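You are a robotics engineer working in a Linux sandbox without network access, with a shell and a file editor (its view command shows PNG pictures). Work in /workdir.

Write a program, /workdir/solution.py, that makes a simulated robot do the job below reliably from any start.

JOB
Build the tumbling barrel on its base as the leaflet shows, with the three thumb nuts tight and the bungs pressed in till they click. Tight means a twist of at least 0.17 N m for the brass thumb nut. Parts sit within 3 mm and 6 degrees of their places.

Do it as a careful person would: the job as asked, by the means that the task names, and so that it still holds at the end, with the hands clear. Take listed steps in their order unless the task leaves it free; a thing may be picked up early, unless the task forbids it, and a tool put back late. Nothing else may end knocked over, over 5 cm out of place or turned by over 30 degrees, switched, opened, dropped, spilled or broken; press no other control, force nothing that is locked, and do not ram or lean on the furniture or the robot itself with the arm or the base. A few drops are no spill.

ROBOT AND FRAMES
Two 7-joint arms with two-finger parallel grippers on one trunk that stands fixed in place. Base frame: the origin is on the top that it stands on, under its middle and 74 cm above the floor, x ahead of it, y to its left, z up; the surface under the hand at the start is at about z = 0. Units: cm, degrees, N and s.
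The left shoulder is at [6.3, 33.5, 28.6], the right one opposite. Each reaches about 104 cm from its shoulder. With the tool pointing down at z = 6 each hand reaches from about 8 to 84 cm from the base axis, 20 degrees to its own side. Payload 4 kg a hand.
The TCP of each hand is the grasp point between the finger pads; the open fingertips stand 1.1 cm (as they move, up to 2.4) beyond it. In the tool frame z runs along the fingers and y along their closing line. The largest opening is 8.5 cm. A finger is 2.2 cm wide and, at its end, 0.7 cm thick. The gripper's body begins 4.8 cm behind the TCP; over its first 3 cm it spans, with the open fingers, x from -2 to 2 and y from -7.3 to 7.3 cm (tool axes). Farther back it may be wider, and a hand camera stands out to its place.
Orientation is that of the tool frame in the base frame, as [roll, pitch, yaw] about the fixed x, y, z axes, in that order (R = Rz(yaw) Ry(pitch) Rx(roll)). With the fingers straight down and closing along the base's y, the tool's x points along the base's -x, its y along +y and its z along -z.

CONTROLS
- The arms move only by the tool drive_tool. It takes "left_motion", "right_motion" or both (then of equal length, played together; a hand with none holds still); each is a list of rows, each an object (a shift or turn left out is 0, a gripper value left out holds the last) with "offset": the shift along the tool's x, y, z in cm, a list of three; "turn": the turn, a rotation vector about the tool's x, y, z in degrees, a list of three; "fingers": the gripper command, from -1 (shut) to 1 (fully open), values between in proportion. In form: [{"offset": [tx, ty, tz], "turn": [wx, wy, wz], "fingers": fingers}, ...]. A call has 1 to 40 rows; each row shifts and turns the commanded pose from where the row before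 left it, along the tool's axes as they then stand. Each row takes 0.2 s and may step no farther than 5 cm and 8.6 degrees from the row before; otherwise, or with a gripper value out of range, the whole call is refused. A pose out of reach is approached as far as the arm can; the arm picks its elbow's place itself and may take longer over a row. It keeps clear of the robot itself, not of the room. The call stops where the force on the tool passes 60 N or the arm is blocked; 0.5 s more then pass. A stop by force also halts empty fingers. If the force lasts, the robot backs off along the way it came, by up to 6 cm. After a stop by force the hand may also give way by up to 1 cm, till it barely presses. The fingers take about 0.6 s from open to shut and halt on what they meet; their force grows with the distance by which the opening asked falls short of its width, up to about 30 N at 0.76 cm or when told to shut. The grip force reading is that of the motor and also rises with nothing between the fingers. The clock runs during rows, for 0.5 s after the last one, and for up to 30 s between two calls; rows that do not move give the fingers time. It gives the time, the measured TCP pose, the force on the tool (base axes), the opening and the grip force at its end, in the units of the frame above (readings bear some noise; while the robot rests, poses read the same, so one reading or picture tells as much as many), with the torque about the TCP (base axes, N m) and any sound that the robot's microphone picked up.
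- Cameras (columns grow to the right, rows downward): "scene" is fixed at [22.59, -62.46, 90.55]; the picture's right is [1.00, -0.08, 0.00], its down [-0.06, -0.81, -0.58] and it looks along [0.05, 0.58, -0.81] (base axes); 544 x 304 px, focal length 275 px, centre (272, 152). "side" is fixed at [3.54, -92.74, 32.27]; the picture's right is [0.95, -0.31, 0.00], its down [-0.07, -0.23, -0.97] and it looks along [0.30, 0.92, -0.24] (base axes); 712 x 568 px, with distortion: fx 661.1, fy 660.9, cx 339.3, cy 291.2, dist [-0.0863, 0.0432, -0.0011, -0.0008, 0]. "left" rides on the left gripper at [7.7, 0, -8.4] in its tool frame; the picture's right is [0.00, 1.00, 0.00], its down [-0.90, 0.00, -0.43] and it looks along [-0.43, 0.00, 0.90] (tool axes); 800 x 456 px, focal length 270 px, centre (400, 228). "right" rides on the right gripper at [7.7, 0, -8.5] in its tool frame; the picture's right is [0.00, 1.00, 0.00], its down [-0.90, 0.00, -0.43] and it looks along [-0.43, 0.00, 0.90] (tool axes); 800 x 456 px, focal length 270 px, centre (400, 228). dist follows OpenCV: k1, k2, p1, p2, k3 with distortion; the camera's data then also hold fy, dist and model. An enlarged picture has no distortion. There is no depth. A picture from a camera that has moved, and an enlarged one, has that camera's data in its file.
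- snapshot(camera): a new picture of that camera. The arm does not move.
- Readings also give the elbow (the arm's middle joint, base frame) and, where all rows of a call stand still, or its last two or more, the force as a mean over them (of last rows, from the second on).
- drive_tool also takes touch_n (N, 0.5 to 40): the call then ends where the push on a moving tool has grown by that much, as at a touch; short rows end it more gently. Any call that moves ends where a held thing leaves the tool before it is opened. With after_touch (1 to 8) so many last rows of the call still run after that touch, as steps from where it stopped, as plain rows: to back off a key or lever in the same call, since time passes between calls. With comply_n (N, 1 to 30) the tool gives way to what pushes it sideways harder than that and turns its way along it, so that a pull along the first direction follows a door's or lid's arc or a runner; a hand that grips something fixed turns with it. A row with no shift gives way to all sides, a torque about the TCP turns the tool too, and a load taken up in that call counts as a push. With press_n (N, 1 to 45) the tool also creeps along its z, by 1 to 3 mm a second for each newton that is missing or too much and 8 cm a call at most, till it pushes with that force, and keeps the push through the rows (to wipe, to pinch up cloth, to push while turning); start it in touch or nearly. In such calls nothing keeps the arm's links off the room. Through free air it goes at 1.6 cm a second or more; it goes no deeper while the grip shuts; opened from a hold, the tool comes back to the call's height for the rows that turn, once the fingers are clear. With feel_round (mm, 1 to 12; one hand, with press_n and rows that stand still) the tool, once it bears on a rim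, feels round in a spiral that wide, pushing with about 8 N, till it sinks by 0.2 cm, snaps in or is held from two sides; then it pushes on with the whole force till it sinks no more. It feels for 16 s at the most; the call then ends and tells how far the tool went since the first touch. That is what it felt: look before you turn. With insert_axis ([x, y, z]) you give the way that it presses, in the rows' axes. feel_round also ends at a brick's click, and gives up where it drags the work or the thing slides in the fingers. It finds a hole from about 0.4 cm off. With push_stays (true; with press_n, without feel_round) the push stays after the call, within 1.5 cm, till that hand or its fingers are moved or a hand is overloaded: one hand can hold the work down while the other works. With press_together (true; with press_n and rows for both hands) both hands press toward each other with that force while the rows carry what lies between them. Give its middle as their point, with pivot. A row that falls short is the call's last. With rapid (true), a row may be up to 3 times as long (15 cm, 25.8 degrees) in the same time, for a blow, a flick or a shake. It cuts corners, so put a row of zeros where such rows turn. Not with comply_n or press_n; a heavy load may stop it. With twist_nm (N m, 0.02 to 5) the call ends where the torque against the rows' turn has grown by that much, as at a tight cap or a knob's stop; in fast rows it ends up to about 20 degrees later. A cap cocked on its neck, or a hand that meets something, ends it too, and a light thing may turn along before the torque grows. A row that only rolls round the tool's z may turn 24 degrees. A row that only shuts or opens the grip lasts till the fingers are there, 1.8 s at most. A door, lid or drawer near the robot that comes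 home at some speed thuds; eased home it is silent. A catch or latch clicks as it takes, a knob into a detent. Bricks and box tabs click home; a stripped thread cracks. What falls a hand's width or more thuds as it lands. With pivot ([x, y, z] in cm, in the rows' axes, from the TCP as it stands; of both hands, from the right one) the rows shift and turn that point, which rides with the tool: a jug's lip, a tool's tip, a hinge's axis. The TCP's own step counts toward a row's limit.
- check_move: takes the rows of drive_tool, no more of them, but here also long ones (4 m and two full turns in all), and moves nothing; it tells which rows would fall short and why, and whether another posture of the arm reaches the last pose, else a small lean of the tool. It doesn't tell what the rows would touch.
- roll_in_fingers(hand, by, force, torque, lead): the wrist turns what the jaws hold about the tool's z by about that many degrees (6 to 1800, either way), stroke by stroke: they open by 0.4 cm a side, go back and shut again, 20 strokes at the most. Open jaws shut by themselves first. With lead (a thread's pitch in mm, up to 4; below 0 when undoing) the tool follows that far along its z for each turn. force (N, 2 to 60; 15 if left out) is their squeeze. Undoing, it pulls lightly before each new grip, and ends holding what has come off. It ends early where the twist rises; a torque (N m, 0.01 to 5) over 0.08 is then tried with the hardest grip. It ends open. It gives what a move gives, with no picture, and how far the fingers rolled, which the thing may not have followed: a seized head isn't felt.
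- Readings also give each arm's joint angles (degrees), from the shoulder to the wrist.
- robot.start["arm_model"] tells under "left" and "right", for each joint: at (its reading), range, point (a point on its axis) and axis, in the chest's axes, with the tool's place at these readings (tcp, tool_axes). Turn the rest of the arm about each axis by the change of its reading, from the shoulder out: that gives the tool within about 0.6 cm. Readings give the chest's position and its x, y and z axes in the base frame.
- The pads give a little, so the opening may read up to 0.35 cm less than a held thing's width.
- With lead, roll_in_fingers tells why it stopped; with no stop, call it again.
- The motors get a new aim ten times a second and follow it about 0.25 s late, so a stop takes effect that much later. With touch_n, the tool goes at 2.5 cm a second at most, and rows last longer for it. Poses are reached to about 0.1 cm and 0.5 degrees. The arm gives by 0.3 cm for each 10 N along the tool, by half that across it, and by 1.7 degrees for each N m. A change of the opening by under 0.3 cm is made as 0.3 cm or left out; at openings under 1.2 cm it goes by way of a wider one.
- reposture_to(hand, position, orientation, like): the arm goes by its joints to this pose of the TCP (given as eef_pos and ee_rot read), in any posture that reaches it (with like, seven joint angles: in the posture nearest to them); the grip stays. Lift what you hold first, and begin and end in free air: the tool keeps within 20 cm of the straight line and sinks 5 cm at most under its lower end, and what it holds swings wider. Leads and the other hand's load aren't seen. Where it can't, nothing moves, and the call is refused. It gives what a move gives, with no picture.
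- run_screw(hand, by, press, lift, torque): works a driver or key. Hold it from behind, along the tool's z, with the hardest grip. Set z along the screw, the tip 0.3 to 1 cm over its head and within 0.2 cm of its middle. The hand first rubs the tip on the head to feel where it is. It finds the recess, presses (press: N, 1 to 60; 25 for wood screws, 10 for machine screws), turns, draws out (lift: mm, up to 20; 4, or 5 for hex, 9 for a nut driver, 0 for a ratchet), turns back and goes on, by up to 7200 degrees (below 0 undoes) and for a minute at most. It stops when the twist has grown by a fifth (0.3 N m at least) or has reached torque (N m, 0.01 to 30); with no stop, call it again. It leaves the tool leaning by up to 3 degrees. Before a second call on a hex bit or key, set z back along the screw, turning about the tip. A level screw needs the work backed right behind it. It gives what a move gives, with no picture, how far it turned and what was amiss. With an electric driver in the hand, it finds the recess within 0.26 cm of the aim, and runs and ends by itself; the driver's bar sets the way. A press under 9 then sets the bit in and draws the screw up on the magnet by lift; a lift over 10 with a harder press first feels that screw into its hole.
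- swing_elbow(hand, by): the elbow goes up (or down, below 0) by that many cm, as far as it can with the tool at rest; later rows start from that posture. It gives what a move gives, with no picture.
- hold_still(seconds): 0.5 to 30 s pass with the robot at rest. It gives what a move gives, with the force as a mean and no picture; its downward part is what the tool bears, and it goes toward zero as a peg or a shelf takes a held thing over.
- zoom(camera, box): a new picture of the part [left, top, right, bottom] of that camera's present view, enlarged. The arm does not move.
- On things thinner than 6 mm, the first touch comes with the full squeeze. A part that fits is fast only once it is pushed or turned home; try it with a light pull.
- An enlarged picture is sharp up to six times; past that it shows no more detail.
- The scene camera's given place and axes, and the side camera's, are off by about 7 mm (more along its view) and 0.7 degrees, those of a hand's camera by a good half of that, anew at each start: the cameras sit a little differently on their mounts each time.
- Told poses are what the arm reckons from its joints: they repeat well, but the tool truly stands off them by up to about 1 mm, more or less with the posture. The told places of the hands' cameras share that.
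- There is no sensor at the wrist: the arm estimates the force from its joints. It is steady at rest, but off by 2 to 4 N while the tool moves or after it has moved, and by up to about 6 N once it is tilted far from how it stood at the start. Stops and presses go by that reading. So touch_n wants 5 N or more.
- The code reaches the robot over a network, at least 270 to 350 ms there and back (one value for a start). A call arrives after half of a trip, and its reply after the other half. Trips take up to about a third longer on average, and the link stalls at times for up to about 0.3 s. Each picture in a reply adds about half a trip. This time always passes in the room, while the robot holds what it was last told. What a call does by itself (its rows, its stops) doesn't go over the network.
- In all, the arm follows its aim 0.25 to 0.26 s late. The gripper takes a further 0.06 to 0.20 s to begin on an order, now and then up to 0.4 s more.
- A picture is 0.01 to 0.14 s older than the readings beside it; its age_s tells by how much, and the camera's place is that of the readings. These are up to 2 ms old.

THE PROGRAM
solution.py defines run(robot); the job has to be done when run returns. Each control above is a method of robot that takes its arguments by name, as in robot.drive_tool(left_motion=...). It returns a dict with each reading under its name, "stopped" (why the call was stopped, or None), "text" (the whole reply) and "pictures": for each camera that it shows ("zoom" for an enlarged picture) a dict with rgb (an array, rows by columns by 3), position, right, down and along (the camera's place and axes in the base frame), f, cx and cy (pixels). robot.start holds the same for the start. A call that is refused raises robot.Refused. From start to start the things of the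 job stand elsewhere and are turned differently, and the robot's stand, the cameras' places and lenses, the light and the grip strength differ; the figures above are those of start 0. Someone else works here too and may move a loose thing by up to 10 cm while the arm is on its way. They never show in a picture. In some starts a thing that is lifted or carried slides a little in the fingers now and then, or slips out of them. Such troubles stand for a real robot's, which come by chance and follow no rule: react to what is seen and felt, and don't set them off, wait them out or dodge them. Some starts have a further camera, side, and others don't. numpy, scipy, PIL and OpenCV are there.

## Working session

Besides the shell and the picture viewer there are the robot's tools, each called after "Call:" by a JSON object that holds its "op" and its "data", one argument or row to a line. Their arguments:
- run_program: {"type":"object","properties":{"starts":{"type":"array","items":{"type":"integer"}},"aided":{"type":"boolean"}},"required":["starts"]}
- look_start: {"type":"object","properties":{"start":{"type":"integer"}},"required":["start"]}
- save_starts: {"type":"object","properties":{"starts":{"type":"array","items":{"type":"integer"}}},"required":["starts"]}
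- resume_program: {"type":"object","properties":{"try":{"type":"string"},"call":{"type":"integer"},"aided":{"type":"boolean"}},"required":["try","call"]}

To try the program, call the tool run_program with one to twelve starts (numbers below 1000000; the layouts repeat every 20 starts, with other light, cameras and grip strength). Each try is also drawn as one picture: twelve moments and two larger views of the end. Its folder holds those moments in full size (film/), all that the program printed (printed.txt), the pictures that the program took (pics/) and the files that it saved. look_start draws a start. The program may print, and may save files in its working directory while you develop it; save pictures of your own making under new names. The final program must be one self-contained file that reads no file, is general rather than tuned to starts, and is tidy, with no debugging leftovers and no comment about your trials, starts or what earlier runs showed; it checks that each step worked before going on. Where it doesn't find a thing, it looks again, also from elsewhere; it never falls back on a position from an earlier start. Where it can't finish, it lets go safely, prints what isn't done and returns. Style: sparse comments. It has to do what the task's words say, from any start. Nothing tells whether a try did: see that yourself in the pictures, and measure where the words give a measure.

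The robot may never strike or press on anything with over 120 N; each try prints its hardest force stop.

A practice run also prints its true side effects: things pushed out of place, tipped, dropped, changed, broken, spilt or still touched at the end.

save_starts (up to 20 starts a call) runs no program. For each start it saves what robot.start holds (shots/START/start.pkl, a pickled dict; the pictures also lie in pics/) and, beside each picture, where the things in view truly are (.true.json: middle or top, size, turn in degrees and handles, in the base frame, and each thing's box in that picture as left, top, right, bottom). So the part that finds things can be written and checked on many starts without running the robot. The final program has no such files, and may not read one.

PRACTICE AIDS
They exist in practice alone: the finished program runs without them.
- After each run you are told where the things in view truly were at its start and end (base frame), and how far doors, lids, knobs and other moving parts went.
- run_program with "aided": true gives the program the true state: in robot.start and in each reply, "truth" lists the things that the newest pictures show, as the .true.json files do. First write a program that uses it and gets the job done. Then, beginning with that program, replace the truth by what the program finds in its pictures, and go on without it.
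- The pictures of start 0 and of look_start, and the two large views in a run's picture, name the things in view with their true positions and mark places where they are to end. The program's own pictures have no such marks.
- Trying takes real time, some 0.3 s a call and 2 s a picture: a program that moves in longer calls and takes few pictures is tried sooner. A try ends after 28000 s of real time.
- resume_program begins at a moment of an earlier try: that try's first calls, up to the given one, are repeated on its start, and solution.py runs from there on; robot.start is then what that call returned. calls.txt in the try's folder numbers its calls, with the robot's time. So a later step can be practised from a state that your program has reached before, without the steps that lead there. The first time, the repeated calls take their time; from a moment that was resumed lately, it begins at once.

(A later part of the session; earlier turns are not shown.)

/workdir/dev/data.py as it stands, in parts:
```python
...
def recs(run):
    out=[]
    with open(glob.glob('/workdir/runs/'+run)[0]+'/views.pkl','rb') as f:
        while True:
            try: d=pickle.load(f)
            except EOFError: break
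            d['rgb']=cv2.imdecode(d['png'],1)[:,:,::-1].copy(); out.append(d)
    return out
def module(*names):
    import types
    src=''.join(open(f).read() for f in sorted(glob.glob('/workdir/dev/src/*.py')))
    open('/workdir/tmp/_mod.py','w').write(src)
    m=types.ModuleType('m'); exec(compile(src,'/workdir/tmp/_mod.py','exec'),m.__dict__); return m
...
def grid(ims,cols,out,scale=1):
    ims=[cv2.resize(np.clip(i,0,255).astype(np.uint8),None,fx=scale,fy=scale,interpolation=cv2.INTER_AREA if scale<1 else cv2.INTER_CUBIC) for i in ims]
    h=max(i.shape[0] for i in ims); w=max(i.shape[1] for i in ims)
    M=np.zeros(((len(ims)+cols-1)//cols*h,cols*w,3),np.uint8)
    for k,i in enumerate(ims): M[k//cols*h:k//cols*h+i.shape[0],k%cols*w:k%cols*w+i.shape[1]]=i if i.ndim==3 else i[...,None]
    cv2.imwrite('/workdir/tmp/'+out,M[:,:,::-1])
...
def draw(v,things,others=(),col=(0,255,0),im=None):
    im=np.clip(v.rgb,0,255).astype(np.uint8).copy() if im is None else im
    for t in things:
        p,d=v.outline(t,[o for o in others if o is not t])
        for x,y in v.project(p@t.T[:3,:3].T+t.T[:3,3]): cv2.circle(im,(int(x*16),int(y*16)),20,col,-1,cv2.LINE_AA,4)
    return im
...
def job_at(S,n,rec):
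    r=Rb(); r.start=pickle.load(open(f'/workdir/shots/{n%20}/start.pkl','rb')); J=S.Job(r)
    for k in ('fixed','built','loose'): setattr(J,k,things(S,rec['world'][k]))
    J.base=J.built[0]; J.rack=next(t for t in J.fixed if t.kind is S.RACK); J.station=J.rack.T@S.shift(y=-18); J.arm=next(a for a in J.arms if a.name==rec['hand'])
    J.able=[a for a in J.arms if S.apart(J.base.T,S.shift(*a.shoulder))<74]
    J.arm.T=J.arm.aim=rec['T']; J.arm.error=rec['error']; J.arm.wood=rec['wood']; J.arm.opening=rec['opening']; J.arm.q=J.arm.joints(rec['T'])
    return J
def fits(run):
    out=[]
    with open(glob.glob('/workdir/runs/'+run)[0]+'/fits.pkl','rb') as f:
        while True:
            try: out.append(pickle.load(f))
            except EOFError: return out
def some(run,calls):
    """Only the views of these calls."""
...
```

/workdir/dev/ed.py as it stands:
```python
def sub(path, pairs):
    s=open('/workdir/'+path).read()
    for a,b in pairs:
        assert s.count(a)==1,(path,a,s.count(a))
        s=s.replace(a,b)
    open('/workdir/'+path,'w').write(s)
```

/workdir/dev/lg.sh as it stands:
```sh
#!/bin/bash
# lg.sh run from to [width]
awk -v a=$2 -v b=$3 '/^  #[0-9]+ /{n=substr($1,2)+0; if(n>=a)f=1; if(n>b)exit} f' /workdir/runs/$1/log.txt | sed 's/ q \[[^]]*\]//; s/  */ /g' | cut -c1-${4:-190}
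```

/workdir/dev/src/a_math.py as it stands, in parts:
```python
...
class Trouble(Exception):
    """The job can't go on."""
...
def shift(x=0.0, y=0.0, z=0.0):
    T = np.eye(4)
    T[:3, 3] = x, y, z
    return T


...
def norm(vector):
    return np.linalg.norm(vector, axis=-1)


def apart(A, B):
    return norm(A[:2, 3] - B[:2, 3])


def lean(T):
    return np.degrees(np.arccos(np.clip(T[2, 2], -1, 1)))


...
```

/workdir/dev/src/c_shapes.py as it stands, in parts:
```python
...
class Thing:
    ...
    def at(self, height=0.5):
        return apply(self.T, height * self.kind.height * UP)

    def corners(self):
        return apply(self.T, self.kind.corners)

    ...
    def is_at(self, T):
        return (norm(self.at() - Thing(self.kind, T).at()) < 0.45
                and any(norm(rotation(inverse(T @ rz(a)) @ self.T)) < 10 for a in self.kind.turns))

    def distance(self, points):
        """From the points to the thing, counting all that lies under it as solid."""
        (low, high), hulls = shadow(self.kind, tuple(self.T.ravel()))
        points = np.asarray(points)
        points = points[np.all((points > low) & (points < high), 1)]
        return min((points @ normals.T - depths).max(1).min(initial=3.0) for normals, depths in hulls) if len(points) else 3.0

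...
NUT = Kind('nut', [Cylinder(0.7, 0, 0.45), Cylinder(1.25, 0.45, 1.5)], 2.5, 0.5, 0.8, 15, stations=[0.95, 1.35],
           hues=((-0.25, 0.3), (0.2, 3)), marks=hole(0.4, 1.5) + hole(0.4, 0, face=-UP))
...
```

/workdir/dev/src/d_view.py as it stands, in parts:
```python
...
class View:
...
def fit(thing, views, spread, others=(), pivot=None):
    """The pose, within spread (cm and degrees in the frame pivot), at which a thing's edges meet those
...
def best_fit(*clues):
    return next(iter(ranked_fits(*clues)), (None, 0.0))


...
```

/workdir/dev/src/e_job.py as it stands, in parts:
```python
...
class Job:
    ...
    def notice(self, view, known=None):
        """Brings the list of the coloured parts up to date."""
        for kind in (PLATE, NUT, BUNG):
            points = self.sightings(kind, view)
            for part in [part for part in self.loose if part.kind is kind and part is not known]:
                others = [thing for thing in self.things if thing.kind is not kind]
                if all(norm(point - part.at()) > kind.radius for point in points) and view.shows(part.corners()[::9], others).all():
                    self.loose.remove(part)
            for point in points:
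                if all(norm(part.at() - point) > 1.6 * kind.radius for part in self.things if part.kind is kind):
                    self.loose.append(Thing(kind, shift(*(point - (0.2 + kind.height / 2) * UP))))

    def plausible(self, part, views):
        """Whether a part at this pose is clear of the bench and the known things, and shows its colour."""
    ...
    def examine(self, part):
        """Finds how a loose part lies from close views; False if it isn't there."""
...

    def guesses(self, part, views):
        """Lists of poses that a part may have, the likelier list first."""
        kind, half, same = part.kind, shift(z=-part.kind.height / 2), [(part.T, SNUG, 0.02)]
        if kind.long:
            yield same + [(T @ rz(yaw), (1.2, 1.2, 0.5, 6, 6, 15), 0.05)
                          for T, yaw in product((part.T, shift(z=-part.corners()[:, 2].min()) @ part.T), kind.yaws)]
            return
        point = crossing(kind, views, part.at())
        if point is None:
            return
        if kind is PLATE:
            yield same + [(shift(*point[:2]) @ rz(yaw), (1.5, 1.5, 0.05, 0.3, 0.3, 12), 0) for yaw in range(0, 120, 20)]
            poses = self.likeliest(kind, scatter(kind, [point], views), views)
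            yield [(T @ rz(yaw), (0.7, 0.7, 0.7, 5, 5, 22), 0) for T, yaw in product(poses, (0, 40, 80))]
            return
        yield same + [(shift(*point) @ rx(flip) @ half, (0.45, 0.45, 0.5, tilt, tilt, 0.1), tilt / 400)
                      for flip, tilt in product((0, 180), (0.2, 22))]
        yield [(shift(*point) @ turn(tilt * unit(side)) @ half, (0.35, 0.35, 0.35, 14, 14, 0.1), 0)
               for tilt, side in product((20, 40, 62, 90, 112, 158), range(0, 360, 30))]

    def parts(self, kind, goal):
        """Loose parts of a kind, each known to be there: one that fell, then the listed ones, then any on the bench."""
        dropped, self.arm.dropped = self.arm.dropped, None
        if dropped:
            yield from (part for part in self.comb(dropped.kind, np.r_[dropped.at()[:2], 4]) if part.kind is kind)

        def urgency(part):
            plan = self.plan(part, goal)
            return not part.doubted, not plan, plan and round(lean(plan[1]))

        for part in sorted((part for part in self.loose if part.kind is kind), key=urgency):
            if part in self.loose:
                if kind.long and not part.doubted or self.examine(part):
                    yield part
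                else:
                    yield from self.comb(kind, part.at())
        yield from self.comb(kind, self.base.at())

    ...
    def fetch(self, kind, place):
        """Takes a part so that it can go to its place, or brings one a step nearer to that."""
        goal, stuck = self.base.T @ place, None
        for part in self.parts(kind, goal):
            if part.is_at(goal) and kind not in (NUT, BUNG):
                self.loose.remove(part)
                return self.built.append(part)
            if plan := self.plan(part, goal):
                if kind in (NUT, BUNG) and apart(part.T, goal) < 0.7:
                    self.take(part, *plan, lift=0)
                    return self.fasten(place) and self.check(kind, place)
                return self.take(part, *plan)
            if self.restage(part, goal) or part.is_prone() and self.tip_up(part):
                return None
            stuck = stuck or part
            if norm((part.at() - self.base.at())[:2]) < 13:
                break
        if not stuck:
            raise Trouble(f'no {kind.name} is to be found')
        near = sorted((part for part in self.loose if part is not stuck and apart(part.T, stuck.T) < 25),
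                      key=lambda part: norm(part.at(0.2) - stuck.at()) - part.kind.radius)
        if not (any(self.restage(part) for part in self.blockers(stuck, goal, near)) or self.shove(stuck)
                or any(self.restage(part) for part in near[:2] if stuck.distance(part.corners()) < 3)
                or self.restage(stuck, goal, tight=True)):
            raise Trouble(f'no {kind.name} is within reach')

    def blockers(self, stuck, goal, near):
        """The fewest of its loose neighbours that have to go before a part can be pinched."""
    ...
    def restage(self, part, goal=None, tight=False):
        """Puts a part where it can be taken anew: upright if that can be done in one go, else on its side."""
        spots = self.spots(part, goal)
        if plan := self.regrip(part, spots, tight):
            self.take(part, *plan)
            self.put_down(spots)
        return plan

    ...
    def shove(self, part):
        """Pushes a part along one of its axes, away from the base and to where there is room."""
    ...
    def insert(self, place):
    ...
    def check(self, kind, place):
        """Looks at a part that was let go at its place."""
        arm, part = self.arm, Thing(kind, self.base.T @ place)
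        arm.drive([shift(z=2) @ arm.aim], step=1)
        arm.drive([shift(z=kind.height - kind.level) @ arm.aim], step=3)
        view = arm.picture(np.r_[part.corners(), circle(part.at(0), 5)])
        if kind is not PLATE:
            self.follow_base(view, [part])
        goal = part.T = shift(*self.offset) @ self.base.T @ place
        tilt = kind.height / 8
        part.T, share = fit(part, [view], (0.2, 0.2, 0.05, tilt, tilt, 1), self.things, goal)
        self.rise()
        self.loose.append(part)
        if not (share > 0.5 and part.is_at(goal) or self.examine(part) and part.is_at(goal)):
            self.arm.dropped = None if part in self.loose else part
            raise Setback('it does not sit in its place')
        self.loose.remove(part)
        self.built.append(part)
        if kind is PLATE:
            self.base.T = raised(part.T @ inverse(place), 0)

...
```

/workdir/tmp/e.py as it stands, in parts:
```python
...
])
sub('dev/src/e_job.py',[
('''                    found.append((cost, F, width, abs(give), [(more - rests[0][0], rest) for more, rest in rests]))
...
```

View /workdir/runs/055_start317/film.png

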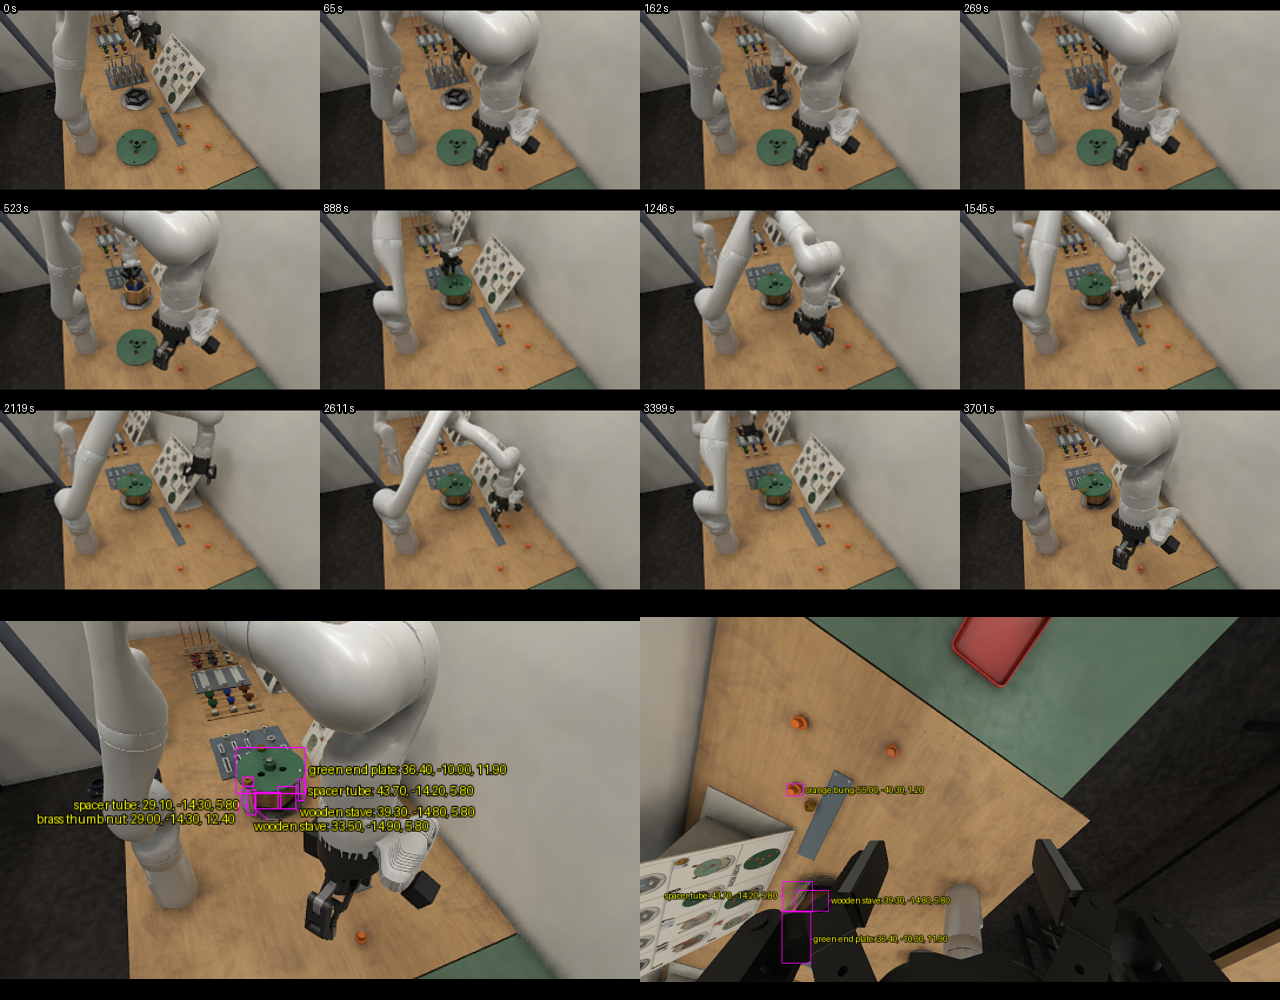

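```bash
cd /workdir && sed -n 544,590p runs/055_start317/log.txt | cut -c1-210 | grep -v "^  #"; cat > dev/t5.py <<'E'
from data import *
S=module(); run='055_start317'
F=[f for f in fits(run) if f['tag']=='examine' and f['kind']=='nut' and f['calls'][0]>356]
calls=sorted({c for f in F for c in f['calls']})[:8]; print(calls)
D=some(run,calls); ims=[]
for c in calls:
    d=D[c]; J=job_at(S,317,d); v=S.View(J.arm,d)
    f=max((f for f in F if c in f['calls']),key=lambda f:f['share']); part=S.Thing(S.NUT,f['T'])
    im=draw(v,[part],J.things); 
    m=cv2.inRange(v.hues-J.arm.wood,*S.NUT.hues); im2=np.clip(v.rgb,0,255).astype(np.uint8); im2[m>0]=(0,255,255)
    cv2.putText(im,'%d %.2f %.0f'%(c,f['share'],S.lean(f['T'])),(5,25),0,0.9,(255,255,0),2); ims+=[im,im2]; print(c,im.shape,part.at(),J.arm.wood)
grid(ims,4,'a.png',0.45)
E
cd dev && python3 t5.py
```

```text
===== mount nut [-7.36 -4.25 11.6 ] yaw -150.0 lean 0.0 cpu 90
> examine nut [ 50.52 -38.31   0.  ] yaw 0.0 lean 0.0 cpu 91
    best [358, 360] examine nut 0.46 [0.4  0.39 0.46 0.38 0.42] [ 51.02 -38.39   0.2 ] yaw 0.6 lean 14.4 moved [ 0.5  -0.08  0.2 ] 
    best [358, 360] examine nut 0.86 [0.42 0.47 0.86 0.8  0.71 0.49 0.47 0.42] [ 50.3  -38.13   0.37] yaw -0.0 lean 39.2 moved [-0.59 -0.23  0.03] 
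    best [358, 360, 362] examine nut 0.50 [0.35 0.39 0.5  0.37 0.39] [ 50.62 -38.11   0.21] yaw 0.8 lean 28.4 moved [0.1  0.2  0.21] 
    best [358, 360, 362] examine nut 0.81 [0.43 0.52 0.74 0.8  0.63 0.54 0.38 0.45] [ 50.29 -38.11   0.39] yaw 0.0 lean 40.3 moved [-0.6  -0.19  0.01] 
    best [358, 360, 362, 364] examine nut 0.47 [0.39 0.35 0.47 0.38 0.36] [ 50.61 -38.12   0.24] yaw 0.8 lean 29.0 moved [0.09 0.19 0.24] 
    best [358, 360, 362, 364] examine nut 0.78 [0.42 0.5  0.63 0.75 0.65 0.49 0.41 0.43] [ 50.31 -38.12   0.38] yaw -0.0 lean 39.3 moved [-0.56 -0.24 -0.02] 
  -> examine False cpu 117
> search nut [ 50.52 -38.31   0.75] cpu 117
> examine nut [ 50.93 -38.2   -0.  ] yaw 0.0 lean 0.0 cpu 117
    best [368, 370] examine nut 0.42 [0.39 0.42 0.46 0.42 0.43] [ 50.91 -38.16   0.09] yaw -0.0 lean 0.0 moved [-0.02  0.03  0.09] 
    best [368, 370] examine nut 0.88 [0.48 0.54 0.71 0.76 0.63 0.53 0.46 0.47] [ 50.3  -38.14   0.33] yaw -0.0 lean 39.3 moved [-0.61 -0.23  0.01] 
    best [368, 370, 372] examine nut 0.44 [0.44 0.38 0.45 0.4  0.4 ] [ 50.86 -38.18  -0.  ] yaw -1.0 lean 1.4 moved [-0.07  0.02 -0.  ] 
    best [368, 370, 372] examine nut 0.77 [0.44 0.51 0.61 0.72 0.51 0.43 0.45 0.41] [ 50.31 -38.12   0.4 ] yaw 8.7 lean 39.5 moved [-0.58 -0.26 -0.  ] 
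    best [368, 370, 372, 374] examine nut 0.41 [0.38 0.41 0.37 0.38 0.39] [ 50.87 -38.26  -0.15] yaw -0.0 lean 0.0 moved [-0.06 -0.07 -0.15] 
    best [368, 370, 372, 374] examine nut 0.72 [0.44 0.45 0.58 0.64 0.52 0.4  0.42 0.4 ] [ 50.31 -38.12   0.38] yaw 8.7 lean 39.5 moved [-0.49 -0.19 -0.04] 
  -> examine False cpu 143
> search nut [ 60.53 -34.05   4.02] cpu 143
> examine nut [ 50.85 -38.26  -0.  ] yaw 0.0 lean 0.0 cpu 143
    best [378, 380] examine nut 0.40 [0.35 0.4  0.45 0.4  0.45] [ 50.85 -38.1    1.87] yaw -0.0 lean 180.0 moved [-0.01  0.16  1.87] 
    best [378, 380] examine nut 0.84 [0.44 0.46 0.7  0.75 0.69 0.43 0.43 0.44] [ 50.29 -38.11   0.37] yaw -0.0 lean 39.4 moved [-0.6  -0.23  0.03] 
    best [378, 380, 382] examine nut 0.40 [0.35 0.4  0.43 0.37 0.41] [ 50.95 -38.09  -0.06] yaw 0.0 lean 0.0 moved [ 0.1   0.17 -0.06] 
    best [378, 380, 382] examine nut 0.73 [0.42 0.45 0.57 0.63 0.52 0.41 0.38 0.43] [ 50.31 -38.11   0.42] yaw 8.9 lean 40.1 moved [-0.58 -0.27 -0.01] 
    best [378, 380, 382, 384] examine nut 0.41 [0.4  0.41 0.42 0.38 0.4 ] [ 50.86 -38.21  -0.02] yaw 0.0 lean 0.0 moved [ 0.01  0.05 -0.02] 
    best [378, 380, 382, 384] examine nut 0.67 [0.41 0.42 0.56 0.62 0.53 0.37 0.45 0.41] [ 50.29 -38.12   0.41] yaw 9.0 lean 40.4 moved [-0.5  -0.2  -0.02] 
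  -> examine False cpu 170
> search nut [ 36.53 -34.07   4.04] cpu 170
> examine nut [ 50.51 -38.08  -0.  ] yaw 0.0 lean 0.0 cpu 170
    best [388, 390] examine nut 0.48 [0.42 0.37 0.48 0.4  0.44] [ 50.69 -38.1    0.18] yaw 0.6 lean 26.0 moved [ 0.18 -0.03  0.18] 
[358, 360, 362, 364, 368, 370, 372, 374]
358 (456, 800, 3) [ 50.77 -38.15   0.95] [0.26 0.35]
360 (456, 800, 3) [ 50.77 -38.15   0.95] [0.26 0.35]
362 (456, 800, 3) [ 50.77 -38.15   0.96] [0.26 0.35]
364 (456, 800, 3) [ 50.78 -38.15   0.96] [0.26 0.35]
368 (456, 800, 3) [ 50.78 -38.16   0.91] [0.26 0.35]
370 (456, 800, 3) [ 50.78 -38.16   0.91] [0.26 0.35]
372 (456, 800, 3) [ 50.79 -38.15   0.97] [0.26 0.35]
374 (456, 800, 3) [ 50.79 -38.14   0.95] [0.26 0.35]
```

View /workdir/tmp/a.png

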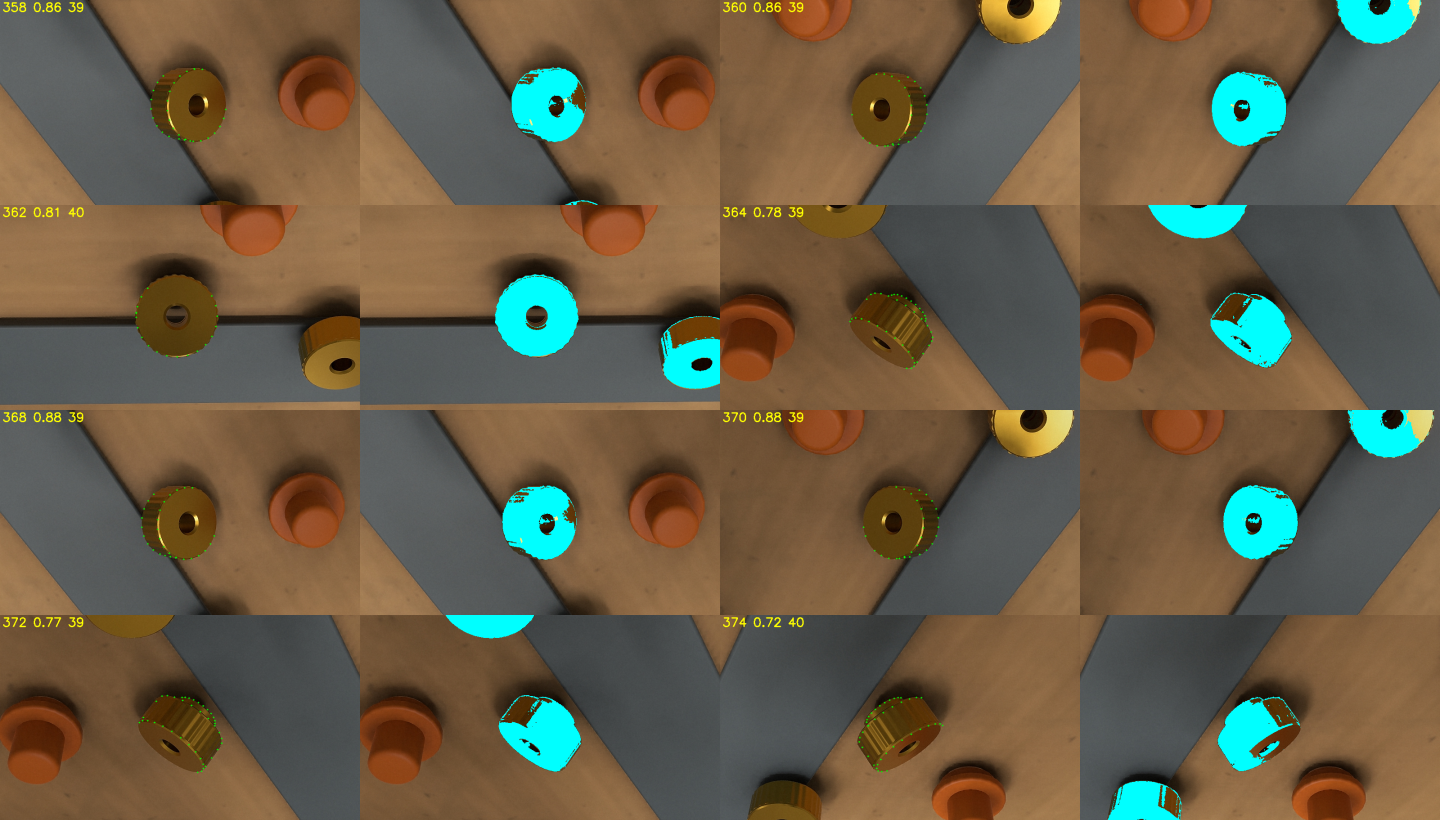

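```bash
cd /workdir && cat > dev/t6.py <<'E'
from data import *
S=module(); run='055_start317'
D=some(run,[358,360]); J=job_at(S,317,D[360]); vs=[S.View(J.arm,D[c]) for c in (358,360)]
f=max((f for f in fits(run) if f['calls']==[358,360]),key=lambda f:f['share']); part=S.Thing(S.NUT,f['T'])
print([(t.kind.name,t.at().round(1).tolist()) for t in J.loose], J.plausible(part,vs))
J.loose=[t for t in J.loose if S.norm(t.at()-part.at())>2]; print(J.plausible(part,vs))
E
cd dev && python3 t6.py; cd ..; ./dev/lg.sh 055_start315 321 386 200
```

```text
[('nut', [49.3, -43.9, 0.8]), ('bung', [54.8, -40.0, 1.2]), ('bung', [58.0, -54.3, 1.2]), ('bung', [51.4, -38.1, 1.2]), ('bung', [41.1, -59.4, 1.2])] False
True
 #321 699 l drive 13 [ 46.25 -24.29 8.5 ] [179.7 -20.1 -59.9] F [-0.4 -1.6 0.4] op 8.48 
 #322 700 l drive 1 [ 46.27 -24.36 9.2 ] [-179.8 -20. -60.1] F [-0.8 -0.7 -1.1] op 8.48 
 #324 705 l drive 19 [ 42.23 -27.09 15.74] [-179.9 20.2 179.9] F [-0.7 -1.2 0.6] op 8.48 
 best [323, 325] examine nut 0.79 [0.79 0.75 0.8 0.48 0.5 ] [ 47.81 -26.99 0.37] yaw -0.2 lean 1.6 moved [0. 0.08 0.37] 
 -> examine True cpu 84
> take nut [ 47.81 -26.99 0.37] yaw -50.2 lean 1.6 right [0. 0. 2.93] yaw 0.0 lean 180.0 cpu 84
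 #327 717 l drive 40 [31.2 69.06 35.52] [179.9 -0.1 54.9] F [-1.4 -0.6 0.4] op 8.48 
 #328 718 l drive 2 [31.22 69.04 35.51] [179.9 -0.1 54.9] F [-1.3 -1. -0.1] op 8.48 
 #329 722 l repos 0 [31.17 69.05 35.62] [179.9 0.1 55. ] F [-0.4 -1. -1. ] op 8.48 
 #330 727 r drive 16 [ 47.79 -26.95 6.91] [-180. 1.9 -50.4] F [ 0.3 -1.1 -0.6] op 3.95 
 best [331] take nut 0.72 [0.72 0.72] [ 47.82 -26.99 0.37] yaw -50.2 lean 1.5 moved [ 0.01 0. -0. ] 
 #332 730 r drive 9 {'touch_n': 10} [ 47.9 -27.19 3.22] [180. 1.4 -49.9] F [ 1.1 -1.5 2. ] op 3.95 
 best [333] take nut 0.73 [0.73 0.76] [ 47.82 -27.02 0.37] yaw -50.2 lean 1.5 moved [-0. -0.02 -0. ] 
 #334 733 r drive 1 [ 47.93 -27.18 3.26] [-179.9 1.4 -49.9] F [ 1. -1.8 1.9] op 2.49 
 #335 735 r drive 6 {'touch_n': np.float64(13.9)} [ 47.89 -27.11 5.77] [-179.9 1.4 -49.9] F [-1.8 -1.2 0.7] op 2.49 
> insert [ 0. 8.5 11.6] yaw 90.0 lean 0.0 cpu 86
 #336 743 r drive 26 [36.47 -1.38 19.83] [-179.9 -0.4 120.2] F [-1.9 -2.3 -0.2] op 2.49 
 best [337] watch nut 0.67 [0.67 0.68 0.72] [36.53 -1.44 16.93] yaw 120.1 lean 0.6 moved [-0.01 -0.01 0.01] 
 fit [337] watch rod 0.55 [36.46 -1.4 0. ] yaw 120.5 lean 0.2 moved [-0.07 0.09 0. ] 
 watch off [ 0.06 -0.04 5.3 ] rot [ 0.31 0.23 -0.38]
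 #338 747 r drive 9 {'touch_n': 10} [36.42 -1.36 15.91] [-180. 0.1 120.6] F [-0.9 -1.9 -1.1] op 2.49 
 best [339] watch nut 0.66 [0.66 0.66 0.71] [36.49 -1.41 13.03] yaw 120.6 lean 0.2 moved [-0.01 -0.01 0. ] 
 watch off [ 0.03 -0.01 1.4 ] rot [-0.01 -0.13 0.12]
 #340 749 r drive 6 {'touch_n': 6} [36.41 -1.38 15.08] [-180. 0.1 120.6] F [ 1.4 -2.3 2.3] op 2.49 ['stopped in row 5 (right hand): the force on the tool changed by as much as was asked; the commanded
> fasten [ 0. 8.5 11.6] yaw 120.0 lean 0.0 cpu 89
 #341 767 r drive 10 {'press_n': 8, 'feel_round': 3} [36.11 -1.04 14.92] [179.8 -0.3 116.9] F [-0.4 -3.5 9.9] op 2.44 ['the right tool went since the first touch: [-0.3, 0.32, -0.16]'] 
 #342 788 r roll_ 0 {'by': 300, 'force': 15, 'torque': 0.25, 'lead': 1.0} [36.12 -1.22 14.79] [-179.7 0.5 -3.4] F [-0.2 -2.2 -0.3] op 3.72 ['fingers rolled: 300.0', 'strokes: 3'] 
 #343 793 r drive 17 [36.19 -1.15 14.86] [179.9 -0.1 116.9] F [-2.1 -1.9 -0.7] op 3.72 
 #344 856 r roll_ 0 {'by': 900, 'force': 15, 'torque': 0.25, 'lead': 1.0} [36.23 -1.19 14.56] [179.2 0.7 -62.9] F [-0.5 -2.2 0.2] op 3.64 ['fingers rolled: 900.0', 'strokes: 6'] 
 #345 862 r drive 25 [36.2 -1.11 14.56] [180. 0.2 116.9] F [-1.7 -0.3 0.3] op 3.64 
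 #346 926 r roll_ 0 {'by': 900, 'force': 15, 'torque': 0.25, 'lead': 1.0} [36.23 -1.15 14.32] [179.5 -0.2 -63.6] F [-1.2 0.1 0.5] op 3.64 ['fingers rolled: 900.0', 'strokes: 6'] 
 #347 932 r drive 25 [36.21 -1.16 14.3 ] [179.7 0.3 117.1] F [ 0.2 -1.7 0.5] op 3.64 
 #348 946 r roll_ 0 {'by': 900, 'force': 15, 'torque': 0.25, 'lead': 1.0} [36.21 -1.19 14.25] [-180. 0. 21.9] F [-2.1 -1.7 -1.5] op 3.64 ['fingers rolled: 72.0', 'strokes: 3', 'stopped: the twist at t
 #349 958 r roll_ 0 {'by': 60, 'force': 15, 'torque': 0.25, 'lead': 1.0} [36.22 -1.19 14.24] [-179.9 0.1 17.6] F [-1.4 0.4 -1. ] op 3.64 ['fingers rolled: 2.0', 'strokes: 2', 'stopped: the twist at th
> check nut [ 0. 8.5 11.6] yaw 120.0 lean 0.0 cpu 89
 #350 960 r drive 2 [36.19 -1.23 16.29] [-179.9 0.1 17.6] F [-2. -2.7 -0.3] op 3.64 
 #351 961 r drive 1 [36.24 -1.19 17.26] [-179.9 0.1 17.6] F [-1.2 -2. -1.5] op 3.64 
 best [352] check plate 0.75 [0.75 0.75] [36.56 -9.64 10.08] yaw 0.6 lean 0.2 moved [-0.04 0.35 0.01] 
 fit [352] check nut 0.31 [36.17 -0.98 11.6 ] yaw 120.5 lean 0.0 moved [ 0.1 -0.25 -0. ] 
 #353 964 r drive 5 [36.23 -1.18 19.27] [-179.9 0. 17.6] F [ 0.7 -2.5 -0.2] op 3.64 
 #354 965 r drive 1 [36.21 -1.22 22.03] [-179.9 0. 17.6] F [-0.4 -1.9 0.2] op 3.64 
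> examine nut [36.17 -0.98 11.6 ] yaw 120.5 lean 0.0 cpu 89
 #355 968 r drive 10 [36.14 -0.98 21.35] [180. -0.3 -30.1] F [-1.9 -1.2 0.4] op 8.51 
 #357 974 r drive 23 [36.21 -0.99 21.37] [179.9 0.1 119.8] F [-1.1 -2.2 1.7] op 8.51 
 best [356, 358] examine nut 0.74 [0.74 0.71 0.73 0.38 0.42] [36.21 -1.16 11.53] yaw 120.6 lean 1.4 moved [ 0.04 -0.18 -0.07] 
 -> examine True cpu 91
!!! check Setback it does not sit in its place
!!! insert Setback it does not sit in its place
> examine nut [ 35.52 -46.63 0. ] yaw 0.0 lean 0.0 cpu 91
 #360 984 r drive 30 [ 35.53 -46.59 9.79] [180. 0.2 -89.9] F [ 0.2 -0.9 1.2] op 8.51 
 #362 989 r drive 19 [ 35.56 -46.59 9.77] [179.7 0.1 29.8] F [-1.3 -1.1 0.7] op 8.51 
 best [361, 363] examine nut 0.75 [0.75 0.72 0.75 0.35 0.4 ] [ 35.47 -46.7 -0.11] yaw -0.9 lean 1.0 moved [-0.06 -0.08 -0.11] 
 -> examine True cpu 92
> take nut [ 35.47 -46.7 -0.11] yaw 91.6 lean 1.0 right [ 0. -0. 2.93] yaw -120.0 lean 180.0 cpu 92
 #365 995 r drive 11 [ 35.44 -46.63 6.3 ] [179.2 -0.5 -28.4] F [-0.4 -1.8 1.3] op 4.0 
 best [366] take nut 0.71 [0.71 0.72] [ 35.44 -46.73 -0.11] yaw 91.5 lean 1.0 moved [-0.03 -0.03 0.01] 
 #367 998 r drive 8 {'touch_n': 10} [ 35.48 -46.66 2.8 ] [179.2 -0.5 -28.3] F [ 1. -3.2 2.1] op 4.0 
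 best [368] take nut 0.68 [0.68 0.73] [ 35.46 -46.72 -0.1 ] yaw 91.5 lean 1.0 moved [0.02 0.01 0.01] 
 #369 1001 r drive 1 [ 35.48 -46.67 2.81] [178.9 -0.4 -28.7] F [ 0.3 -2.4 2. ] op 2.41 
 #370 1003 r drive 6 {'touch_n': np.float64(14.0)} [ 35.48 -46.69 5.36] [178.9 -0.5 -28.7] F [-1.7 -0.7 -1.2] op 2.41 
> insert [ 0. 8.5 11.6] yaw 90.0 lean 0.0 cpu 93
 #371 1011 r drive 26 [36.51 -1.12 19.33] [-180. 0.2 135.6] F [-0.6 -1.9 0.1] op 2.41 
 best [372] watch nut 0.67 [0.67 0.69 0.69] [36.6 -1.15 16.39] yaw -104.5 lean 0.5 moved [ 0.01 -0.02 0.01] 
 best [372] watch plate 0.68 [0.68 0.75] [36.44 -9.6 10.08] yaw 0.9 lean 0.0 moved [-0.12 0.04 0.01] 
 fit [372] watch rod 0.65 [36.38 -1.3 0. ] yaw -104.1 lean 0.0 moved [ 0.07 -0.19 0. ] 
 watch off [0.22 0.15 4.79] rot [-0.33 -0.38 -0.37]
 #373 1014 r drive 8 {'touch_n': 10} [36.3 -1.29 15.93] [-180. -0.3 136. ] F [-1.2 -0.3 -0.6] op 2.41 
 best [374] watch nut 0.65 [0.65 0.66 0.67] [36.33 -1.27 13.01] yaw -104.0 lean 0.1 moved [ 0.01 -0.02 0.01] 
 watch off [-0.05 0.03 1.41] rot [ 0.05 -0.03 0.13]
 #375 1017 r drive 6 {'touch_n': 6} [36.33 -1.26 15.93] [-180. -0.3 136. ] F [-1.6 -2.3 0.4] op 2.41 ['stopped in row 3 (right hand): the force on the tool changed by as much as was asked; the command
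> fasten [ 0. 8.5 11.6] yaw -105.0 lean 0.0 cpu 96
 #376 1035 r drive 10 {'press_n': 8, 'feel_round': 3} [36.16 -0.9 15.93] [-180. -0.6 134.7] F [-5.9 -3.1 8.7] op 2.41 ['the right tool went since the first touch: [-0.14, 0.36, -0.01]'] 
 #377 1046 r roll_ 0 {'by': 300, 'force': 15, 'torque': 0.25, 'lead': 1.0} [36.31 -2.11 15.51] [ 179.6 -0.4 -164.4] F [-0.8 -1.4 1.8] op 3.64 ['fingers rolled: 300.0', 'strokes: 2'] 
 #378 1055 r drive 40 [36.2 -0.93 15.11] [179.7 0.2 135.1] F [-0.7 -1.8 -0.8] op 3.64 
 #379 1067 r roll_ 0 {'by': 900, 'force': 15, 'torque': 0.25, 'lead': 1.0} [36.1 -1.09 15.07] [179.8 0.3 133.7] F [ 0.6 -1.6 -0.4] op 3.75 ['fingers rolled: 1.0', 'strokes: 2', 'stopped: the twist at 
 #380 1079 r roll_ 0 {'by': 60, 'force': 15, 'torque': 0.25, 'lead': 1.0} [36.22 -1.17 15.09] [179.9 0.4 128.4] F [-1.4 -0.9 1.2] op 3.75 ['fingers rolled: 1.0', 'strokes: 2', 'stopped: the twist at t
> check nut [ 0. 8.5 11.6] yaw -105.0 lean 0.0 cpu 96
 #381 1080 r drive 2 [36.17 -1.15 17.07] [179.8 0.3 128.4] F [ 0.6 -1.8 -1.6] op 3.75 
 #382 1081 r drive 1 [36.15 -1.15 18.13] [179.8 0.3 128.4] F [-1.4 -1.1 -0.3] op 3.75 
 fit [383] check nut 0.57 [36.19 -1.09 11.61] yaw -104.2 lean 0.0 moved [ 0.03 -0.19 0.01] 
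 #384 1084 r drive 4 [36.18 -1.18 20.14] [179.8 0.4 128.4] F [ 0.1 -0.8 0.2] op 3.75 
 #385 1085 r drive 1 [36.19 -1.19 22. ] [179.8 0.3 128.4] F [-1.2 -1.3 0.2] op 3.75 
===== mount nut [-7.36 -4.25 11.6 ] yaw -150.0 lean 0.0 cpu 96
> examine nut [36.21 -1.16 11.53] yaw -39.4 lean 1.4 cpu 96
 #386 1091 r drive 24 [36.18 -1.16 21.43] [-179.9 0. -30. ] F [-0.1 -1.8 1.3] op 8.51 
```

```bash
cd /workdir && ./dev/lg.sh 055_start315 385 480 170 | grep -v "watch\|^ #.*drive" ; cat > dev/t7.py <<'E'
from data import *
R=recs('055_start315'); ims=[]
for d in R:
    if d['call'] in (374,383,387,389) or d is R[-1] or d is R[-2]:
        im=d['rgb'].copy(); cv2.putText(im,'%d'%d['call'],(5,25),0,0.9,(255,255,0),2); ims.append(im)
grid(ims,3,'a.png',0.55)
E
cd dev && python3 t7.py
```

```text
===== mount nut [-7.36 -4.25 11.6 ] yaw -150.0 lean 0.0 cpu 96
> examine nut [36.21 -1.16 11.53] yaw -39.4 lean 1.4 cpu 96
 best [387, 389] examine nut 0.47 [0.37 0.36 0.47 0.29 0.36] [36.34 -1.56 12.04] yaw 0.1 lean 4.6 moved [ 0.13 -0.39 0.51] 
 best [387, 389] examine nut 0.46 [0.45 0.44 0.44 0.42 0.38 0.42 0.44 0.4 ] [36.61 -1.42 12.76] yaw 179.4 lean 114.7 moved [ 0.53 -0.48 0.66] 
 best [387, 389, 391] examine nut 0.66 [0.47 0.66 0.68 0.38 0.39] [36.62 -1.68 13.02] yaw -0.0 lean 0.0 moved [ 0.4 -0.52 1.49] 
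 -> examine True cpu 105
> take nut [36.62 -1.68 13.02] yaw -63.5 lean 0.0 right [ 0. -0. 2.93] yaw -165.0 lean 180.0 cpu 105
 best [394] take nut 0.71 [0.71 0.75] [36.62 -1.64 13.03] yaw -63.5 lean 0.1 moved [0. 0.04 0. ] 
 best [396] take nut 0.71 [0.71 0.72] [36.6 -1.63 13.04] yaw -63.6 lean 0.1 moved [-0.02 0.01 0.01] 
> insert [-7.36 -4.25 11.6 ] yaw -150.0 lean 0.0 cpu 106
> fasten [-7.36 -4.25 11.6 ] yaw -75.0 lean 0.0 cpu 107
 #405 1154 r roll_ 0 {'by': 300, 'force': 15, 'torque': 0.25, 'lead': 1.0} [ 28.87 -14.12 14.94] [ 179.2 -0.4 -178.5] F [ 0. -3.2 0.8] op 3.72 ['fingers rolled: 300.0', '
 #408 1231 r roll_ 0 {'by': 900, 'force': 15, 'torque': 0.25, 'lead': 1.0} [ 29.15 -14.21 14.77] [179.1 0.2 -58.4] F [-1.2 -2.3 0.8] op 3.64 ['fingers rolled: 900.0', 'st
 #410 1303 r roll_ 0 {'by': 900, 'force': 15, 'torque': 0.25, 'lead': 1.0} [ 29.11 -14.24 14.46] [179.4 -0.1 -58.3] F [ 1.4 -3.2 1.1] op 3.64 ['fingers rolled: 900.0', 's
 #412 1323 r roll_ 0 {'by': 900, 'force': 15, 'torque': 0.25, 'lead': 1.0} [ 29.04 -14.21 14.46] [179.9 0.2 40. ] F [ 0.2 -0.5 -0.3] op 3.64 ['fingers rolled: 72.0', 'str
 #413 1335 r roll_ 0 {'by': 60, 'force': 15, 'torque': 0.25, 'lead': 1.0} [ 29.03 -14.22 14.45] [179.9 0.2 37.2] F [ 0.6 -1.7 -0.7] op 3.64 ['fingers rolled: 2.0', 'strok
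> check nut [-7.36 -4.25 11.6 ] yaw -75.0 lean 0.0 cpu 107
 fit [416] check nut 0.75 [ 29.11 -14.14 11.61] yaw -74.0 lean 0.0 moved [ 0.08 -0.11 0.01] 
===== mount nut [ 7.36 -4.25 11.6 ] yaw -30.0 lean 0.0 cpu 107
> examine nut [ 27.11 -49.2 0. ] yaw 0.0 lean 0.0 cpu 107
 best [420, 422] examine nut 0.73 [0.73 0.73 0.76 0.33 0.41] [ 27.19 -49.22 -0.08] yaw -0.0 lean 0.0 moved [ 0.08 -0.02 -0.08] 
 -> examine True cpu 108
> restage nut [ 27.19 -49.22 -0.08] yaw 112.1 lean 0.0 [ 43.9 -13.7 11.6] yaw -29.0 lean 0.0 cpu 108
> take nut [ 27.19 -49.22 -0.08] yaw 112.1 lean 0.0 right [-0.32 -0.19 2.7 ] yaw -150.0 lean 165.0 cpu 110
 best [425] take nut 0.77 [0.77 0.78] [ 27.21 -49.25 -0.07] yaw 112.1 lean 0.0 moved [ 0.03 -0.02 0. ] 
 best [427] take nut 0.64 [0.64 0.68] [ 27.16 -49.18 -0.06] yaw 112.1 lean 0.1 moved [-0.06 0.06 0.01] 
> put_down cpu 111
 best [431] put_down nut 0.63 [0.63 0.63 0.64 0.66] [ 36.5 -55.88 3.86] yaw 120.0 lean 0.1 moved [ 0. -0.01 -0. ] 
 best [433] put_down nut 0.64 [0.64 0.64 0.63 0.69] [ 36.6 -55.92 0.71] yaw 120.0 lean 0.2 moved [ 0. -0. -0.] 
 #439 1384 r repos 0 [ 36.95 -56.15 27.01] [-179.8 15.4 -29.8] F [-0.2 -1.7 0.1] op 3.11 
 -> restage True cpu 112
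> examine nut [ 36.58 -55.95 -0.07] yaw 120.0 lean 0.2 cpu 112
 best [441, 443] examine nut 0.72 [0.73 0.72 0.74 0.35 0.41] [ 36.59 -55.9 -0.14] yaw -0.0 lean 0.0 moved [ 0.01 0.05 -0.06] 
 -> examine True cpu 113
> take nut [ 36.59 -55.9 -0.14] yaw 114.7 lean 0.0 right [-0. -0. 2.93] yaw 135.0 lean 180.0 cpu 113
 best [446] take nut 0.70 [0.7 0.69] [ 36.63 -55.9 -0.13] yaw 114.7 lean 0.0 moved [ 0.04 -0.01 0.01] 
 best [448] take nut 0.69 [0.69 0.73] [ 36.62 -55.91 -0.12] yaw 114.7 lean 0.0 moved [-0.01 -0. 0.01] 
> insert [ 7.36 -4.25 11.6 ] yaw -30.0 lean 0.0 cpu 114
> fasten [ 7.36 -4.25 11.6 ] yaw -30.0 lean 0.0 cpu 116
 #457 1442 r roll_ 0 {'by': 300, 'force': 15, 'torque': 0.25, 'lead': 1.0} [ 43.67 -13.75 14.87] [179.5 -0.4 166.3] F [-1.1 -1. 1.4] op 3.72 ['fingers rolled: 300.0', 'st
 #459 1515 r roll_ 0 {'by': 900, 'force': 15, 'torque': 0.25, 'lead': 1.0} [ 43.81 -13.79 14.69] [179.9 0.9 -73.6] F [-0.7 -2.4 1.8] op 3.64 ['fingers rolled: 900.0', 'st
 #461 1585 r roll_ 0 {'by': 900, 'force': 15, 'torque': 0.25, 'lead': 1.0} [ 43.82 -13.84 14.36] [179.8 -0.8 -73.8] F [-0.6 -1.2 0.5] op 3.64 ['fingers rolled: 900.0', 's
 #463 1605 r roll_ 0 {'by': 900, 'force': 15, 'torque': 0.25, 'lead': 1.0} [ 43.77 -13.8 14.34] [-180. 0.1 14.2] F [0.3 0. 0.2] op 3.64 ['fingers rolled: 71.0', 'strokes:
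 #464 1617 r roll_ 0 {'by': 60, 'force': 15, 'torque': 0.25, 'lead': 1.0} [ 43.76 -13.82 14.37] [180. 0.2 5.4] F [ 0.7 -3.2 -1.2] op 3.64 ['fingers rolled: 2.0', 'strokes
> check nut [ 7.36 -4.25 11.6 ] yaw -30.0 lean 0.0 cpu 116
 fit [467] check nut 0.75 [ 43.89 -13.78 11.61] yaw -29.0 lean 0.0 moved [ 0.15 -0.02 0.01] 
===== mount bung [ 0. 3.6 10.9] yaw 90.0 lean 0.0 cpu 117
> examine bung [ 57.35 -39.62 0. ] yaw 0.0 lean 0.0 cpu 117
 best [471, 473] examine bung 0.71 [0.72 0.71 0.71 0.41 0.45] [ 57.51 -40.02 -0.14] yaw -0.0 lean 0.0 moved [ 0.16 -0.4 -0.14] 
 -> examine True cpu 119
> take bung [ 57.51 -40.02 -0.14] yaw -94.4 lean 0.0 right [-0. 0. 3.61] yaw 45.0 lean 180.0 cpu 119
 best [476] take bung 0.78 [0.78 0.79] [ 57.5 -40. -0.13] yaw -94.4 lean 0.0 moved [-0.01 0.02 0.01] 
 best [478] take bung 0.71 [0.71 0.72] [ 57.51 -40. -0.12] yaw -94.4 lean 0.1 moved [ 0.01 -0.01 0.01] 
 best [480] take bung 0.72 [0.72 0.73] [ 57.51 -40.02 -0.11] yaw -94.3 lean 0.1 moved [-0. -0.02 0.01] 
```

View /workdir/tmp/a.png

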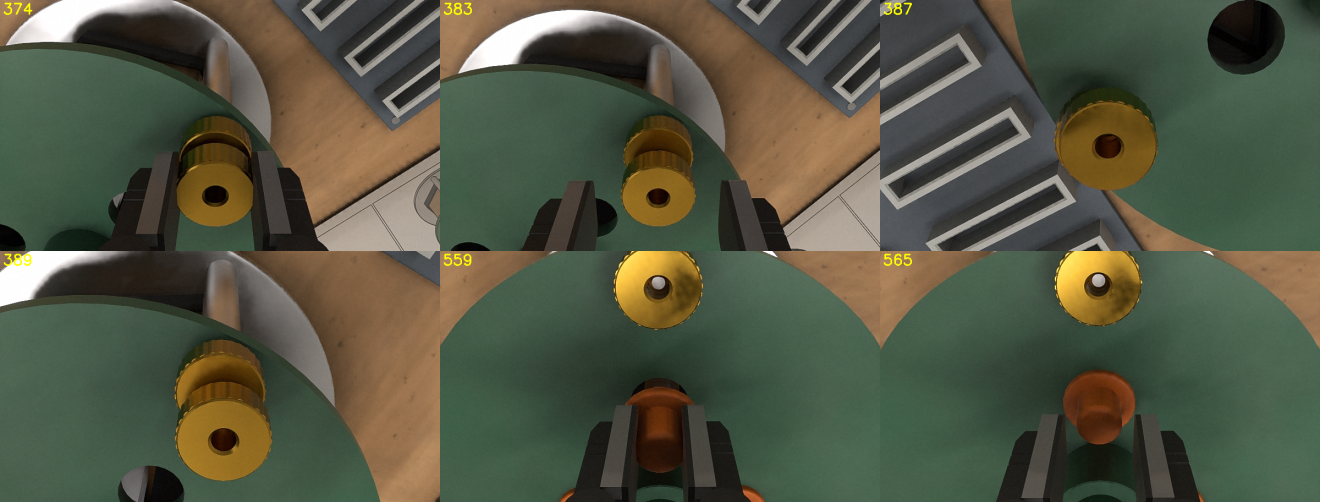

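```bash
cd /workdir && python3 - <<'E'
import sys; sys.path.insert(0,'dev')
from ed import sub
sub('dev/src/e_job.py',[
("""                if all(norm(part.at() - point) > 1.6 * kind.radius for part in self.things if part.kind is kind):
""","""                if all(norm(part.at() - point) > 1.6 * min(kind.radius, part.kind.radius)
                       for part in self.things if part.kind is kind or part is known):
"""),
("""        self.loose.remove(part)
        around = ""","""        # Brass mirrors the bungs, so one part may be listed as two.
        self.loose = [other for other in self.loose if other is not part and (other.kind.long or norm(other.at() - part.at()) > 2)]
        around = """),
("""    def guesses(self, part, views):
""","""    def is_there(self, part):
        return part.kind.long and not part.doubted or self.examine(part)

    def guesses(self, part, views):
"""),
("""                if kind.long and not part.doubted or self.examine(part):
""","""                if self.is_there(part):
"""),
("""            return not part.doubted, not plan,""","""            return apart(part.T, goal) > 3, not part.doubted, not plan,"""),
("""        self.loose.remove(part)
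        arm.holds = ""","""        self.loose = [other for other in self.loose if other is not part]
        arm.holds = """),
("""        if not (any(self.restage(part) for part in self.blockers(stuck, goal, near)) or self.shove(stuck)
                or any(self.restage(part) for part in near[:2] if stuck.distance(part.corners()) < 3)
                or self.restage(stuck, goal, tight=True)):
            raise Trouble(f'no {kind.name} is within reach')
""","""        if not (any(map(self.clear_away, self.blockers(stuck, goal, near))) or self.shove(stuck)
                or any(self.clear_away(part) for part in near[:2] if stuck.distance(part.corners()) < 3)
                or self.restage(stuck, goal, tight=True)):
            raise Trouble(f'no {kind.name} is within reach')

    def clear_away(self, part):
        return not self.is_there(part) or self.restage(part)
"""),
("""        goal = part.T = shift(*self.offset) @ self.base.T @ place
        tilt = kind.height / 8
        part.T, share = fit(part, [view], (0.2, 0.2, 0.05, tilt, tilt, 1), self.things, goal)
""","""        goals, tilt = [shift(*share * self.offset) @ self.base.T @ place for share in (1, 0)], kind.height / 8
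        part.T, share = best_fit(kind, [(goal, (0.2, 0.2, 0.05, tilt, tilt, 1), 0) for goal in goals], [view], self.things, goals[0])
"""),
("""        if not (share > 0.5 and part.is_at(goal) or self.examine(part) and part.is_at(goal)):
""","""        if not (share > 0.5 and any(map(part.is_at, goals)) or self.examine(part) and any(map(part.is_at, goals))):
"""),
])
E
grep -n "loose.remove" dev/src/e_job.py; cat dev/mkres.sh; ls dev/res* 2>/dev/null
```

```text
250:                    self.loose.remove(part)
432:                self.loose.remove(part)
802:        self.loose.remove(part)
#!/bin/bash
# mkres.sh run call mounts
cd /workdir; echo "_FROM, _COUNT = ('$1', $2), $3" > tmp/from.py; ./mk.sh dev/dbg.py tmp/from.py dev/res.py
awk -v c=$2 '/DROPPED/{n++} /^  #/{k=substr($1,2)+0; if(k>=c){print "resume at call", c+1+n; f=1; exit}} END{if(!f)print "resume at call", c+1+n}' runs/$1/log.txt
dev/res.py
```

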